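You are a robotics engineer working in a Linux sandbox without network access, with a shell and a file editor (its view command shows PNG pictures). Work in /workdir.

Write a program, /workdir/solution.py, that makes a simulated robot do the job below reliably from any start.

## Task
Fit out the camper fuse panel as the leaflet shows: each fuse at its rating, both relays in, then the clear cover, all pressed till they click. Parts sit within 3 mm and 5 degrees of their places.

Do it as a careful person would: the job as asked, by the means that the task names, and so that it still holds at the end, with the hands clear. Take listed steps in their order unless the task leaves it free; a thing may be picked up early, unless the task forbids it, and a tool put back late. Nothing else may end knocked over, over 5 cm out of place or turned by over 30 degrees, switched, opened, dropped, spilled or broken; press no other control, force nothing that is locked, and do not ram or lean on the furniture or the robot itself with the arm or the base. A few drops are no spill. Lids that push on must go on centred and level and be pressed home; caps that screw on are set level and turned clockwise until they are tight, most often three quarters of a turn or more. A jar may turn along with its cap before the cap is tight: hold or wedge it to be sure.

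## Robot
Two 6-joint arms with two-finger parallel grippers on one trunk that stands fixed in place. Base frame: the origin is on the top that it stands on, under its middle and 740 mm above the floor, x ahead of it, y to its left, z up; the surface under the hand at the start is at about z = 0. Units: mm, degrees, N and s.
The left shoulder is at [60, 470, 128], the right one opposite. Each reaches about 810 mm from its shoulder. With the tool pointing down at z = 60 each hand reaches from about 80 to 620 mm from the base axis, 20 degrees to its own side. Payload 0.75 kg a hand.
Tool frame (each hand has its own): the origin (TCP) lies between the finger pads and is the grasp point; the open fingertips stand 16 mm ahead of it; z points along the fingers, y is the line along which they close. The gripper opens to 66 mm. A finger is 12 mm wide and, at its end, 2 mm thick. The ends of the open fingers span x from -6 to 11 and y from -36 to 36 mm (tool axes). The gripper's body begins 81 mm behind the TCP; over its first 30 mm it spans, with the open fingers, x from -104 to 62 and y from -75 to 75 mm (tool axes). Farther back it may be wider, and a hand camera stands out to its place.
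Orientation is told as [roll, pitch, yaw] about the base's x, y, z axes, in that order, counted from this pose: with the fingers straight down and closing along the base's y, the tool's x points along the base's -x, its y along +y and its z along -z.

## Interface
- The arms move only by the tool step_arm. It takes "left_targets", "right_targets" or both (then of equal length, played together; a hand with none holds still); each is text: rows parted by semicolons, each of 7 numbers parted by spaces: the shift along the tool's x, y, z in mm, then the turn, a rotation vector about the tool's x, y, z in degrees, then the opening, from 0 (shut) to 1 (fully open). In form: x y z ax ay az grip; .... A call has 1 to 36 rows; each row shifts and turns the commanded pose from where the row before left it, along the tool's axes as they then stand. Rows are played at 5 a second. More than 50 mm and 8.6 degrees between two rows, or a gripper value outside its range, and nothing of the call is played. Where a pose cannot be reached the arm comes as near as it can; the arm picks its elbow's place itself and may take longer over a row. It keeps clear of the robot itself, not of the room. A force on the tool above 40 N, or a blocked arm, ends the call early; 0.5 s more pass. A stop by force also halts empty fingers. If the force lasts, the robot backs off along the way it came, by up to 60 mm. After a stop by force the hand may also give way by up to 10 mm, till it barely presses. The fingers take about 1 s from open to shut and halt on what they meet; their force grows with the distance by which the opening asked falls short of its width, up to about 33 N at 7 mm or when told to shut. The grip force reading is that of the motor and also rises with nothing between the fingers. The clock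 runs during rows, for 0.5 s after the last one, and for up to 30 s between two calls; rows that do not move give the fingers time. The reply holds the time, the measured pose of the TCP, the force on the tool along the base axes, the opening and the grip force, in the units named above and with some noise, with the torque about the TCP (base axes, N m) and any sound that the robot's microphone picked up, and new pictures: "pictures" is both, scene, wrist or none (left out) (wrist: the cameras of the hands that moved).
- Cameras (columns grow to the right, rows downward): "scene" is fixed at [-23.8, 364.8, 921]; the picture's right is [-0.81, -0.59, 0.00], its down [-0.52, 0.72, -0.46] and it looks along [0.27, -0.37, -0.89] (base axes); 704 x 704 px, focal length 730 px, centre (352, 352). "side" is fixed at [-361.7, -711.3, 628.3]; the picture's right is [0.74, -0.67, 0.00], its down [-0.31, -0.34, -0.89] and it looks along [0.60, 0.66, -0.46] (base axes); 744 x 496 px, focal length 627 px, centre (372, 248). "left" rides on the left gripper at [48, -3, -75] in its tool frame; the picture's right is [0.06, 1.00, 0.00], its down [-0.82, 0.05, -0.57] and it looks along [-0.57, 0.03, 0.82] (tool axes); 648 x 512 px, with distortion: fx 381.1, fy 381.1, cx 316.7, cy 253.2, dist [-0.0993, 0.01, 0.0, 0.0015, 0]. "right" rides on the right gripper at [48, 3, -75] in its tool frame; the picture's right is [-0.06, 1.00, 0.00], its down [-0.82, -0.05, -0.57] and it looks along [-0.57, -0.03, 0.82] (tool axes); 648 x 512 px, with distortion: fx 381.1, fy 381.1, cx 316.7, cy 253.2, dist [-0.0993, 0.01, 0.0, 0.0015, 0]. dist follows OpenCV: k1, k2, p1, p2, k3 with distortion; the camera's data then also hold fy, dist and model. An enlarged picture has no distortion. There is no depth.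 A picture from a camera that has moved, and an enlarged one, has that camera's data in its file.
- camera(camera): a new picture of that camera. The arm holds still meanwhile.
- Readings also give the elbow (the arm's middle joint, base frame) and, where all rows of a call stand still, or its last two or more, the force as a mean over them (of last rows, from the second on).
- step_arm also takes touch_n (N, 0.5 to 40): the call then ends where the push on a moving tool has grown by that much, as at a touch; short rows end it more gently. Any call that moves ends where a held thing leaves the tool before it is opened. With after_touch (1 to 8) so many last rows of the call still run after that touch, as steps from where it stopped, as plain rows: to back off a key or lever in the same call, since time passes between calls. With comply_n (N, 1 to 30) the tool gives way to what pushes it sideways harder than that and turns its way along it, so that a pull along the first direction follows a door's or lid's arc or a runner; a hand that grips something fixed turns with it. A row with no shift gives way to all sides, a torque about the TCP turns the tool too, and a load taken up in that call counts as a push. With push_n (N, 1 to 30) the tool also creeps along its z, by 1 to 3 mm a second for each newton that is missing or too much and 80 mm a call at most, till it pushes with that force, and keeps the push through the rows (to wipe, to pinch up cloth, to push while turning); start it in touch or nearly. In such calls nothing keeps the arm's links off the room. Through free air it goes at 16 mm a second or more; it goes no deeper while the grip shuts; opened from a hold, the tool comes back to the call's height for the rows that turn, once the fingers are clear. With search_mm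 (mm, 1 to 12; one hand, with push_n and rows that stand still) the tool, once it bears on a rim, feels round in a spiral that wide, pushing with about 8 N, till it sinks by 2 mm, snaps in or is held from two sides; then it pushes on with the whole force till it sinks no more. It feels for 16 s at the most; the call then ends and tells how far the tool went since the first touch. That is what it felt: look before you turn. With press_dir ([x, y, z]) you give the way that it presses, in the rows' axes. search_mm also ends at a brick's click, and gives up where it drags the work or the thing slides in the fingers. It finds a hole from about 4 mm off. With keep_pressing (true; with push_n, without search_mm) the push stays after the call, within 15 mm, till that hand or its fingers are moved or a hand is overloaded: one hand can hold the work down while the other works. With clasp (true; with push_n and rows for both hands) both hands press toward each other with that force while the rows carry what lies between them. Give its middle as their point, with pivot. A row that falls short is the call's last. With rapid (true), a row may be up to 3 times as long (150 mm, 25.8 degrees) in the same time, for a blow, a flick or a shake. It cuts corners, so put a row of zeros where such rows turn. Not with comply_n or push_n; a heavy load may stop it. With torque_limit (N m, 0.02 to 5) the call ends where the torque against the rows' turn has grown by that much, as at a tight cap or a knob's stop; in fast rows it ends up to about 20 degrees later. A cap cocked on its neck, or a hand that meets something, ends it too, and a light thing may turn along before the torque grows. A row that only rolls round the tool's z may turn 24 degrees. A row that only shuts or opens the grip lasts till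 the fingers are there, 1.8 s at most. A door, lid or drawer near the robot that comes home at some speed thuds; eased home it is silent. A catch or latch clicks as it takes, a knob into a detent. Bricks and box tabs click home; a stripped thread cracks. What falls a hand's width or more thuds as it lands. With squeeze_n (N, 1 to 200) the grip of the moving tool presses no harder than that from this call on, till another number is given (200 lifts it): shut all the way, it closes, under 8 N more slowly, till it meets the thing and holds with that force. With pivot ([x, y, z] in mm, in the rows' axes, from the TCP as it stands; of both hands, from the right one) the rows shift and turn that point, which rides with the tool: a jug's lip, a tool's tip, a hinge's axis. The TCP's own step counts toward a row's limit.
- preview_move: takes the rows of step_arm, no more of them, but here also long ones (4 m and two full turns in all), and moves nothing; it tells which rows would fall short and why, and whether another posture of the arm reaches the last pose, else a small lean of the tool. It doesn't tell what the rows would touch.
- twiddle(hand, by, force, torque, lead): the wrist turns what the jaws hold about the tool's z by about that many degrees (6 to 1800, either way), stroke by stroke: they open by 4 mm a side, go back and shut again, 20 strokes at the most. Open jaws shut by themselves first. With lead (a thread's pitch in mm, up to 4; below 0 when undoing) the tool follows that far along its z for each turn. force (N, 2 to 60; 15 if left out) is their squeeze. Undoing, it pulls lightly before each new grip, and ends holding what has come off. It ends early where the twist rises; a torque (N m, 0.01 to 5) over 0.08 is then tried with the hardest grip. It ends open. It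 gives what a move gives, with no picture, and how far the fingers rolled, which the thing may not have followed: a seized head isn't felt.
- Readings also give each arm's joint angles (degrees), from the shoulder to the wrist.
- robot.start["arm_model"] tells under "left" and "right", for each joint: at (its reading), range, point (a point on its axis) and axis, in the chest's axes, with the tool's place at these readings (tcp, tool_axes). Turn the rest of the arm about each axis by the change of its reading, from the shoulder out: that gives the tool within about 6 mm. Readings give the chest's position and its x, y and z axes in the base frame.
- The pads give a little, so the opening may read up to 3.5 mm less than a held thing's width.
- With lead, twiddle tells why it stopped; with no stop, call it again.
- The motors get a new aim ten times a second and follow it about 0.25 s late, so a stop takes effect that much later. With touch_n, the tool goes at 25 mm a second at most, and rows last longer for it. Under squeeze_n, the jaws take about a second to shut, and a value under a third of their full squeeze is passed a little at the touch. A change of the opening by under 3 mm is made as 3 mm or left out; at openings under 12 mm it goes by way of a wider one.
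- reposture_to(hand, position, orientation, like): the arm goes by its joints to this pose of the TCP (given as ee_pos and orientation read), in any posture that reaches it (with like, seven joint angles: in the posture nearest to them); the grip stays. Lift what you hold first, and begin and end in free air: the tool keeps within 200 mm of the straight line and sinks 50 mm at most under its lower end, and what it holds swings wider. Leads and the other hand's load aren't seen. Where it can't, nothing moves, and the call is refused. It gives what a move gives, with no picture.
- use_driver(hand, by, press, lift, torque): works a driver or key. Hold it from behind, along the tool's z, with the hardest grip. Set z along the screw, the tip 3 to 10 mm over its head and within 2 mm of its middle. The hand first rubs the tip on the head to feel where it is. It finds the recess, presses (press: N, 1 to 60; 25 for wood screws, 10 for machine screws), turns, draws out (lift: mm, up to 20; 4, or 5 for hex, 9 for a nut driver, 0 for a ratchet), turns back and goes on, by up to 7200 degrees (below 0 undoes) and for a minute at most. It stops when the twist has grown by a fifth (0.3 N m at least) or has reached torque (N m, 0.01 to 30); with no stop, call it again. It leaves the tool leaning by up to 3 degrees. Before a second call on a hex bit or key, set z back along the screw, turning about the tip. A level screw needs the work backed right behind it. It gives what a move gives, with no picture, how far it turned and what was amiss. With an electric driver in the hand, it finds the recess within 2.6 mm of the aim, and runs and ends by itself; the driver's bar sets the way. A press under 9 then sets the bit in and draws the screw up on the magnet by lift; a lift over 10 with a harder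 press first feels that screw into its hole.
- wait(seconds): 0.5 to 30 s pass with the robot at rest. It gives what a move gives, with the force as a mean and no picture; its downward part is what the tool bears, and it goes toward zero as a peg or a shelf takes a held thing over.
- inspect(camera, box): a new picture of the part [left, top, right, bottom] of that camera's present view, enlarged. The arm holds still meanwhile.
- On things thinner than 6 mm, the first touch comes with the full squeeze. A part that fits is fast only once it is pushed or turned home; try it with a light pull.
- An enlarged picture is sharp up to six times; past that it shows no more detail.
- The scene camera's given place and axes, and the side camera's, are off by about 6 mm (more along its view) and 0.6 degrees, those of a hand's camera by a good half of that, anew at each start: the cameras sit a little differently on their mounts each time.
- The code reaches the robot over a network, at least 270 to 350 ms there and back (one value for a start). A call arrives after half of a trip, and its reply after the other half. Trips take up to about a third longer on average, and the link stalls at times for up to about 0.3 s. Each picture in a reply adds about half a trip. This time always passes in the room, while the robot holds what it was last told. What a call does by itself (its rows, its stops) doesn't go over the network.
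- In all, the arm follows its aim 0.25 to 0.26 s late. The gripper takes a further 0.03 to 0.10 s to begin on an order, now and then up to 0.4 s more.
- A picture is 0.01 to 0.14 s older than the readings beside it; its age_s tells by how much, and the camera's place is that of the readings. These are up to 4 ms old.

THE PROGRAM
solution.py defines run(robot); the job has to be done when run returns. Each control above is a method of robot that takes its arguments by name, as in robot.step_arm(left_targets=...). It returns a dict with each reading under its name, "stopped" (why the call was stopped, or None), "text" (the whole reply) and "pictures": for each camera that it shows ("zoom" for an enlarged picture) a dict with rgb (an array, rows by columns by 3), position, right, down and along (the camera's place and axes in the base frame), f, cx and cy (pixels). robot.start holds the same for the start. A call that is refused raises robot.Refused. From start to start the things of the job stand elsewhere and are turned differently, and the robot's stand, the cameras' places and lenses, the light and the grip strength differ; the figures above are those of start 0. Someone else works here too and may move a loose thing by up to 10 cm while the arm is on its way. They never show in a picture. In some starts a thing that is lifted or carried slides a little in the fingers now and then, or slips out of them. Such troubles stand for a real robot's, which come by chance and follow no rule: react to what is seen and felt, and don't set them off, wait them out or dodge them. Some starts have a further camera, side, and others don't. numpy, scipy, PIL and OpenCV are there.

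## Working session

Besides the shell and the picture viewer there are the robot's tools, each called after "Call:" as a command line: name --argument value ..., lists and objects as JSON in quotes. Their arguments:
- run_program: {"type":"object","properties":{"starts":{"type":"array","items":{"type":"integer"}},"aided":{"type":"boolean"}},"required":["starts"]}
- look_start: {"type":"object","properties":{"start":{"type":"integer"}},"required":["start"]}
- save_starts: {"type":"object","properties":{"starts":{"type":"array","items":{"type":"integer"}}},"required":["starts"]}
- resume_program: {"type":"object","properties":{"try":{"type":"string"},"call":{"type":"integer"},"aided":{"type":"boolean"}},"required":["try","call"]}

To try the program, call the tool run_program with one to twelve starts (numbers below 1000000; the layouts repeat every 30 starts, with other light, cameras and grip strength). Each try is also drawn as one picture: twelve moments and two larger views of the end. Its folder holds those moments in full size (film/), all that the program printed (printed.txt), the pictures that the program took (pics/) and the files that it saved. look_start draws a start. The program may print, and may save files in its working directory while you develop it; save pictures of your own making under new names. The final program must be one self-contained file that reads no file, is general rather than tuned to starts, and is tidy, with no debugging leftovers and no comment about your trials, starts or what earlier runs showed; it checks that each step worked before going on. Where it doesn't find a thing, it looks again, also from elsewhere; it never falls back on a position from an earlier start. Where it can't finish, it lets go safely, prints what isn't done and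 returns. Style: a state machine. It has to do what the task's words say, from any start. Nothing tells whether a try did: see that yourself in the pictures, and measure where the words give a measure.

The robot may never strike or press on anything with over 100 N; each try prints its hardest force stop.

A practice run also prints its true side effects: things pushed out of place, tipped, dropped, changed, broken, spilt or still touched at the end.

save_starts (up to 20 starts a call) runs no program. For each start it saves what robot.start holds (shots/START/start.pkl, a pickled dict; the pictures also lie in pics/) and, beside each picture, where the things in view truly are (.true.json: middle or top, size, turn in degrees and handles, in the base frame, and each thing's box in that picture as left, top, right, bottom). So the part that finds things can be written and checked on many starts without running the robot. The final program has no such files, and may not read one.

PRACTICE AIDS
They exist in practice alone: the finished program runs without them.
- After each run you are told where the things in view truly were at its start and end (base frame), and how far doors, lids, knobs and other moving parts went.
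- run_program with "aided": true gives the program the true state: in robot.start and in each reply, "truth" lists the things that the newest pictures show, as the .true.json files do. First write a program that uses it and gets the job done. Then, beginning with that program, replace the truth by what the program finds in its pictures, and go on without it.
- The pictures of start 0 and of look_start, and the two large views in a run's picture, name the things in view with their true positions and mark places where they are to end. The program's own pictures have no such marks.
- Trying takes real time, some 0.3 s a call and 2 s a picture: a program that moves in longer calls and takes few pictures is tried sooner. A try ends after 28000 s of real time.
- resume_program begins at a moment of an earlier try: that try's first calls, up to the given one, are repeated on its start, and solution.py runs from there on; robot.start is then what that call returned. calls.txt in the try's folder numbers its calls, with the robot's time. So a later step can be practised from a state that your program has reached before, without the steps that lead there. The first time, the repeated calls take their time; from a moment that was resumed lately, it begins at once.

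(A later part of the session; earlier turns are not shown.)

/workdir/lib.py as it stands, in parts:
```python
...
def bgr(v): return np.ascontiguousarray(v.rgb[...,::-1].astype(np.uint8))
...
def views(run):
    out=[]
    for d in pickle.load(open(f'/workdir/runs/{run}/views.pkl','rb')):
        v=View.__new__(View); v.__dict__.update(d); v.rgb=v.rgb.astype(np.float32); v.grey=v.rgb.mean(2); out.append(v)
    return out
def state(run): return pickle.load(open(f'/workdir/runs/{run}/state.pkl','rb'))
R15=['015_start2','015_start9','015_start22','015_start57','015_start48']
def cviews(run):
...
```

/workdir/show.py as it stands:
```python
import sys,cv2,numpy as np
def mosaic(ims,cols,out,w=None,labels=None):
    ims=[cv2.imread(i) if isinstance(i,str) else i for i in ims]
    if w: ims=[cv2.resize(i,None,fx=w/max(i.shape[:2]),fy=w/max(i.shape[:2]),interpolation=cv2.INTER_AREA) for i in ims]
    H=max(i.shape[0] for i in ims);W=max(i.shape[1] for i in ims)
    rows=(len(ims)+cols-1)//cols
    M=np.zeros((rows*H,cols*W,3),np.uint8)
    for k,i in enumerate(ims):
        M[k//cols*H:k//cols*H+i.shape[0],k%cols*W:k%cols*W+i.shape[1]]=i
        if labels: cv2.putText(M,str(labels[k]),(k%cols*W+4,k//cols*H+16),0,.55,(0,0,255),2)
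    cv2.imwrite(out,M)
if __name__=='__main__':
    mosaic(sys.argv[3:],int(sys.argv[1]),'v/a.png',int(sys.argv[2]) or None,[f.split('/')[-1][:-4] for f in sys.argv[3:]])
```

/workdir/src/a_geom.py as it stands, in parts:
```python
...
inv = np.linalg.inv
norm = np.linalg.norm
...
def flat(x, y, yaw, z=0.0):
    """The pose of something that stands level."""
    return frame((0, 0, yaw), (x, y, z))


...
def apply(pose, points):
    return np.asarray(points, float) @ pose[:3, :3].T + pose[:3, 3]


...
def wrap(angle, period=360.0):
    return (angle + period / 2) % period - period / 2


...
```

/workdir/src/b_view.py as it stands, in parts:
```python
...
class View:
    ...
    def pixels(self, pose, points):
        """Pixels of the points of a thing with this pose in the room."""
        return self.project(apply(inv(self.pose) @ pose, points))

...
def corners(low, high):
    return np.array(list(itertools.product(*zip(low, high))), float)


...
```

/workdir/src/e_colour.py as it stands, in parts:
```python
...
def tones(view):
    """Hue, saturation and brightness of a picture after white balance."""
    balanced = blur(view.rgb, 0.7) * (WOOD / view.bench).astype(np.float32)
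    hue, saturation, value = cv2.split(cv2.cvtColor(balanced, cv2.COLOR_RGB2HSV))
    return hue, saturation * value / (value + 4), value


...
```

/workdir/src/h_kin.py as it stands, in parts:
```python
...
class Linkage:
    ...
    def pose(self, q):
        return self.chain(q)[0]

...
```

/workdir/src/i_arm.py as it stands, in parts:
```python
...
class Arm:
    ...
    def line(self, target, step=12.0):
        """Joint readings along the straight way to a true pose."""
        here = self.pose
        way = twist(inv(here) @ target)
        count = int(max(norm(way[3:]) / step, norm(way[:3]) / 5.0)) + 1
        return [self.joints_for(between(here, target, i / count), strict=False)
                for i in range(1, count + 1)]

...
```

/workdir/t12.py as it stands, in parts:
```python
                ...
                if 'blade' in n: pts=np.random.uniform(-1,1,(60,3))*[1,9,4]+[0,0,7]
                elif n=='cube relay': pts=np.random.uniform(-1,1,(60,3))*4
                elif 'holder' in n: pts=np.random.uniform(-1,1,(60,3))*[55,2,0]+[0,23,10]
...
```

View /workdir/v/a.png

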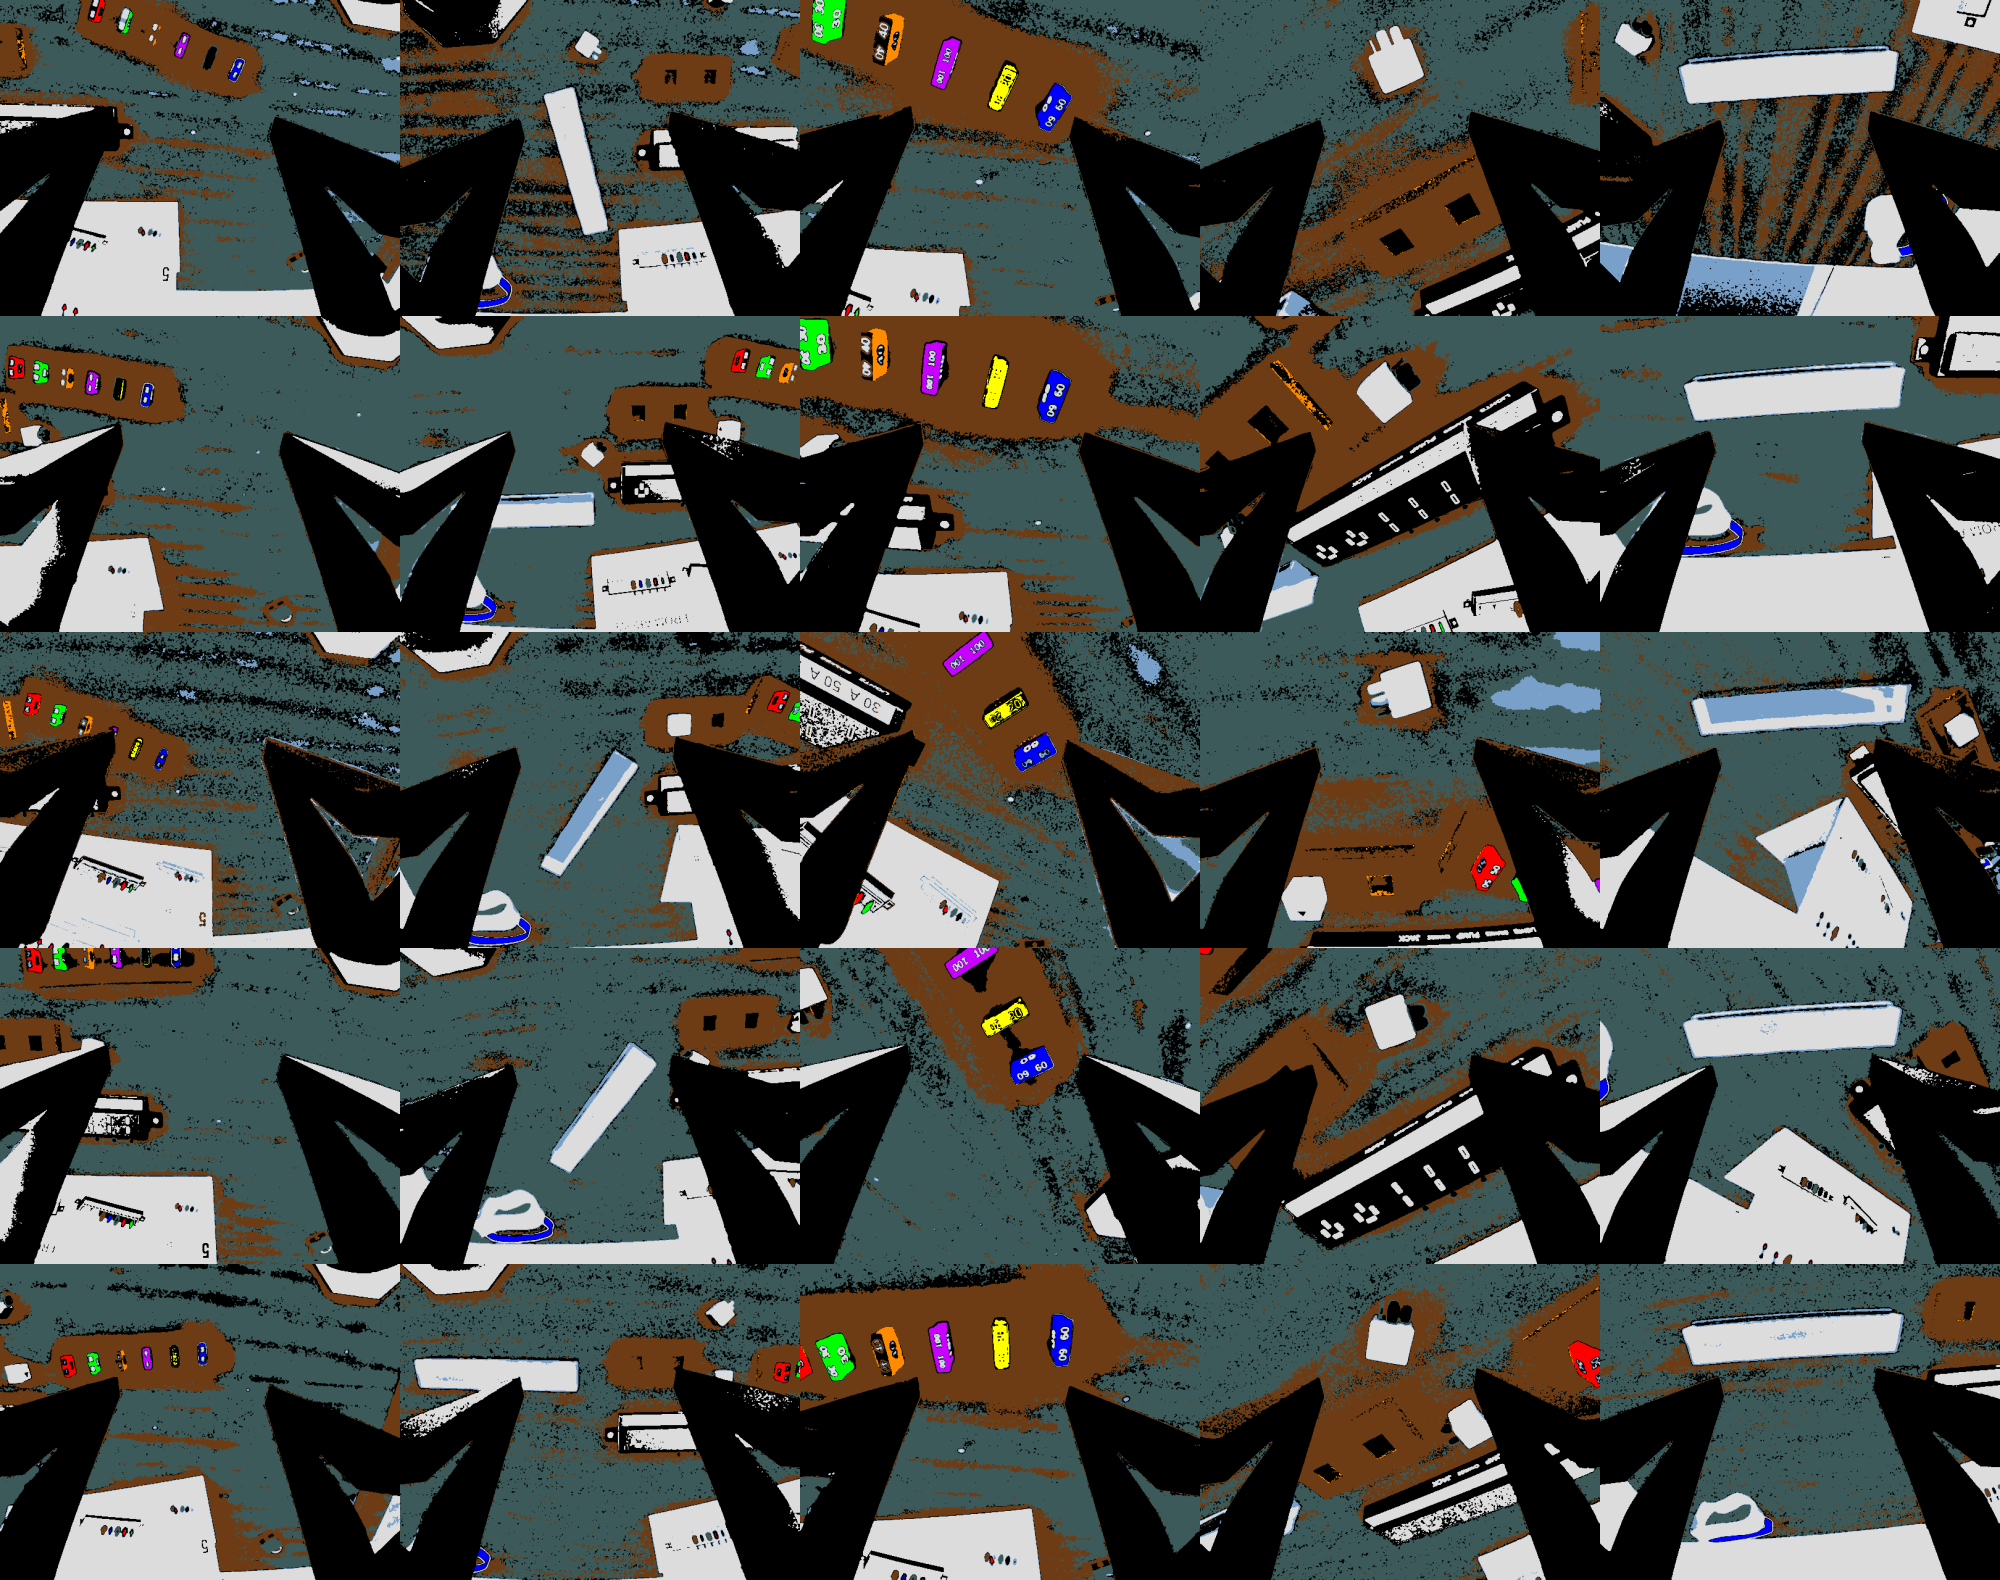

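```bash
cd /workdir; python -c "import matplotlib; print(matplotlib.__version__)"; cat > t13.py <<'E'
from lib import *
import collections
def sil(v,P,low,high,grow=0):
    m=np.zeros(v.grey.shape,np.uint8); c=corners(np.array(low)-grow,np.array(high)+grow)
    if (apply(inv(v.pose)@P,c)[:,2]<20).any(): return m>0
    uv=v.pixels(P,c)
    cv2.fillConvexPoly(m,cv2.convexHull(np.clip(uv,-3000,3000).astype(np.int32)),1); return m>0
D=collections.defaultdict(list)
for r in R15:
    V=cviews(r); T=state(r)[1]['T']; pan=state(r)[1]['panel']
    for v in V[1:]:
        h,s,val=tones(v); X=np.dstack([wrap(h),s,val]); ok=cv2.dilate(v.hidden,np.ones((9,9)))==0
        B=[]
        for t in T:
            n=t['name']; P=flat(*t['centre'][:2],t['yaw'],t['centre'][2]); sz=np.array(t['size'])/2
            if 'blade' in n: B.append((n.split()[0],P,(-4,-14,-4),(4,14,17.5),1.5,3))
            elif n=='cube relay': B.append(('relay',P,(-18,-18,-14),(18,18,18),0,3)); B.append(('relayb',P,(-6,-6,-6),(6,6,10),0,0))
            elif n=='leaflet': B.append((n,P,-sz,sz,0,20))
            else: B.append(('holder' if 'holder' in n else 'cover',P,-sz,sz,3,4))
        B.append(('panel',pan,(-42,-131,0),(28,131,20),3,25))
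        big=[sil(v,P,lo,hi,g) for n,P,lo,hi,e,g in B]
        for i,(n,P,lo,hi,e,g) in enumerate(B):
            if n in('relay','leaflet') or norm(v.pose[:3,3]-P[:3,3])>(300 if n in COLOURS else 450): continue
            m=sil(v,P,lo,hi,-e)&ok
            for j,b in enumerate(big):
                if j!=i and not(n in COLOURS and B[j][0]=='holder') and not(n=='relayb' and B[j][0]=='relay'): m&=~b
            x=X[m]; D[n].append(x[np.random.permutation(len(x))[:600]])
        m=sil(v,np.eye(4),(130,-380,0),(520,330,0))&ok
        for b in big: m&=~b
        x=X[m]
        if len(x):
            w=1/np.histogram(x[:,2],np.arange(0,400,10))[0][(x[:,2]//10).astype(int)]; D['wood'].append(x[np.random.choice(len(x),400,p=w/w.sum())])
ims=[]
for n in('wood','holder','orange','yellow','red','cover','relayb','panel'):
    x=np.vstack(D[n])
    for k,(lo,hi) in enumerate(((-10,70),(0,1))):
        H=np.histogram2d(x[:,k],x[:,2],(120,130),((lo,hi),(0,260)))[0][::-1]
        im=cv2.applyColorMap((np.log1p(H)/np.log1p(H.max())*255).astype(np.uint8),cv2.COLORMAP_INFERNO); im=cv2.resize(im,(390,360),interpolation=cv2.INTER_NEAREST)
        for t in(range(0,70,10) if k==0 else np.arange(.1,1,.1)):
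            y=int(360-(t-lo)/(hi-lo)*360); cv2.line(im,(0,y),(390,y),(90,90,90)); cv2.putText(im,'%.1f'%t,(0,y),0,.4,(255,255,255))
        for t in range(50,260,50): cv2.line(im,(int(t*1.5),0),(int(t*1.5),360),(90,90,90))
        cv2.putText(im,n+' '+'HS'[k],(150,14),0,.5,(0,255,0)); ims.append(im)
mosaic(ims,4,'v/a.png')
E
python t13.py
```

```text
Traceback (most recent call last):
  File "<string>", line 1, in <module>
    import matplotlib; print(matplotlib.__version__)
    ^^^^^^^^^^^^^^^^^
ModuleNotFoundError: No module named 'matplotlib'
```

View /workdir/v/a.png

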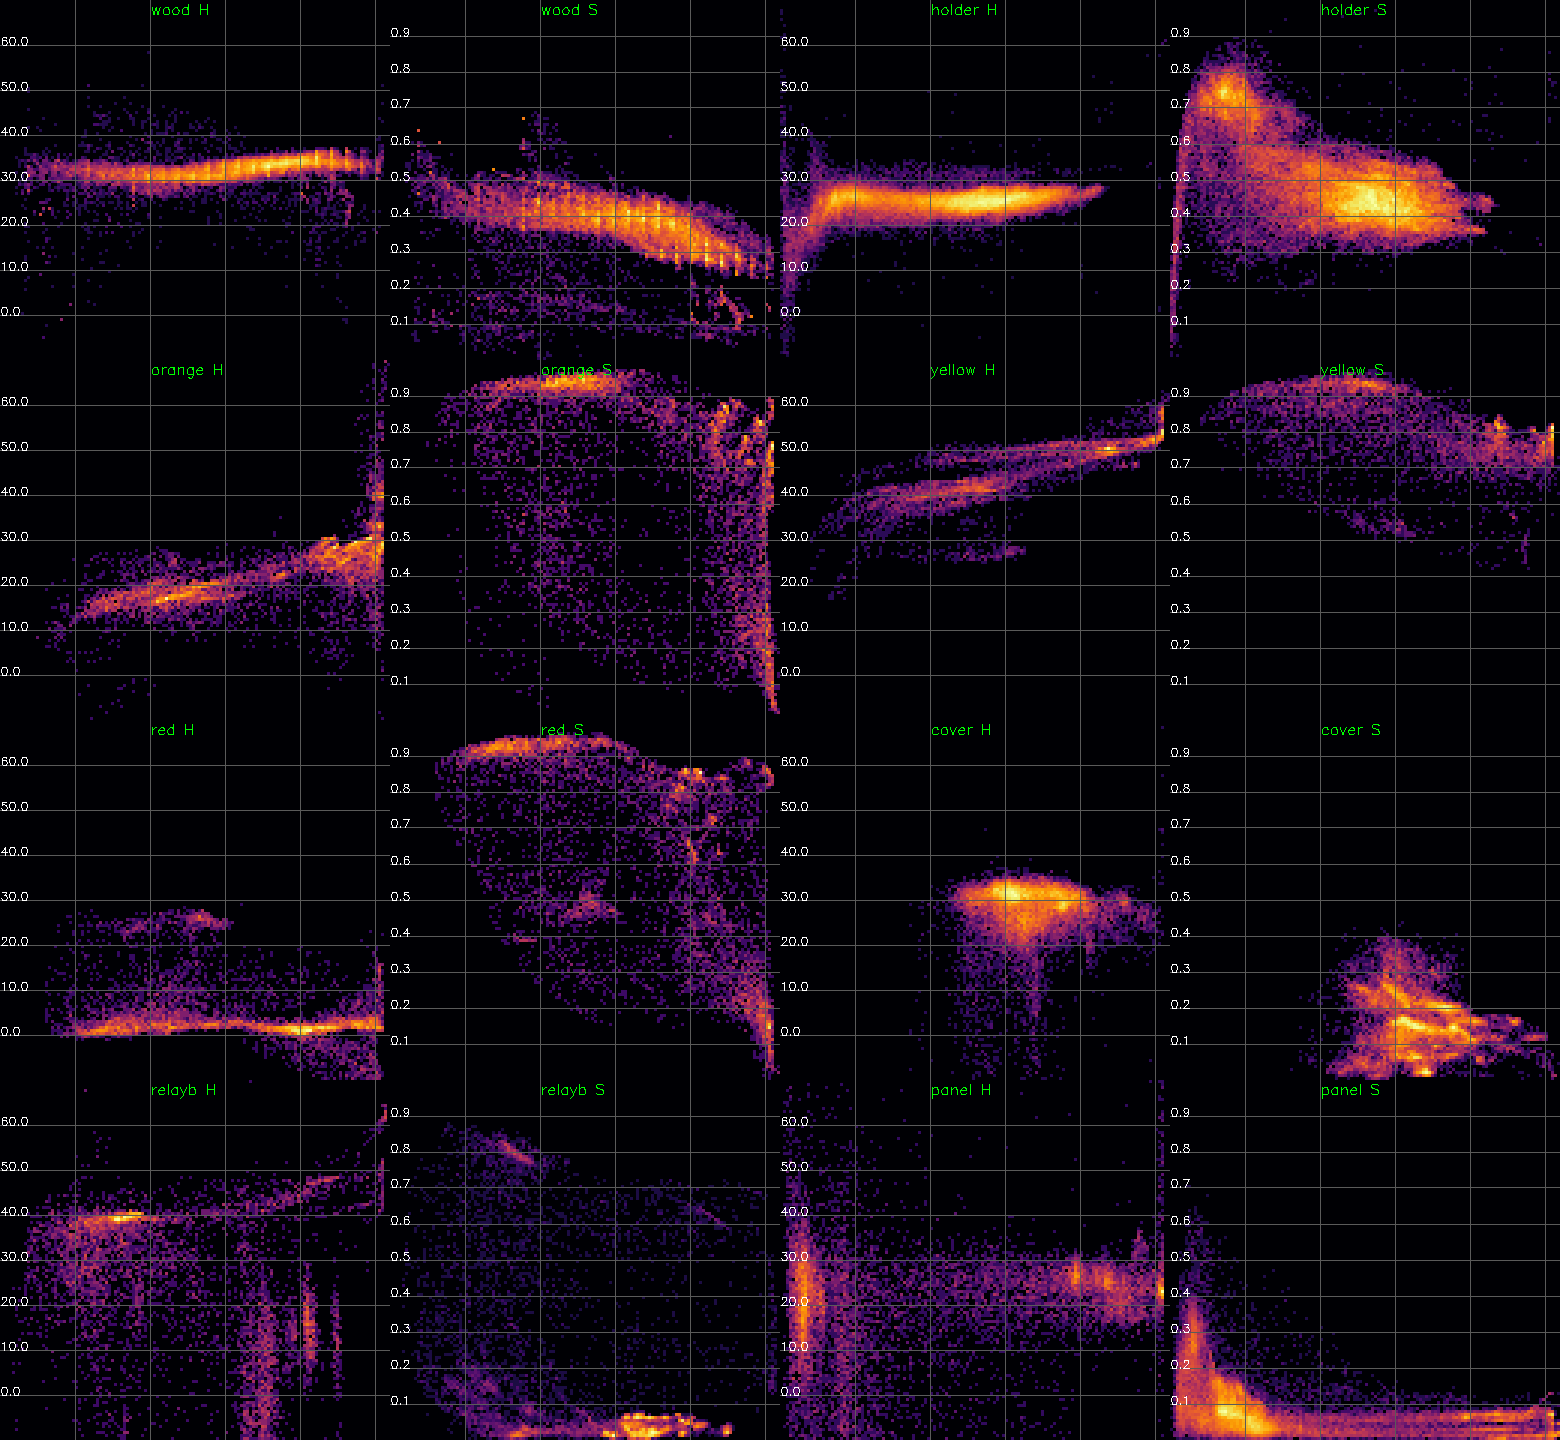

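```bash
cd /workdir; python -c "
from lib import *
ims=[]
for r in R15:
    ims+=[bgr(v) for v in views(r) if v.tag=='relayz']
mosaic(ims,4,'v/a.png',440)
"
```

```text
(no output)
```

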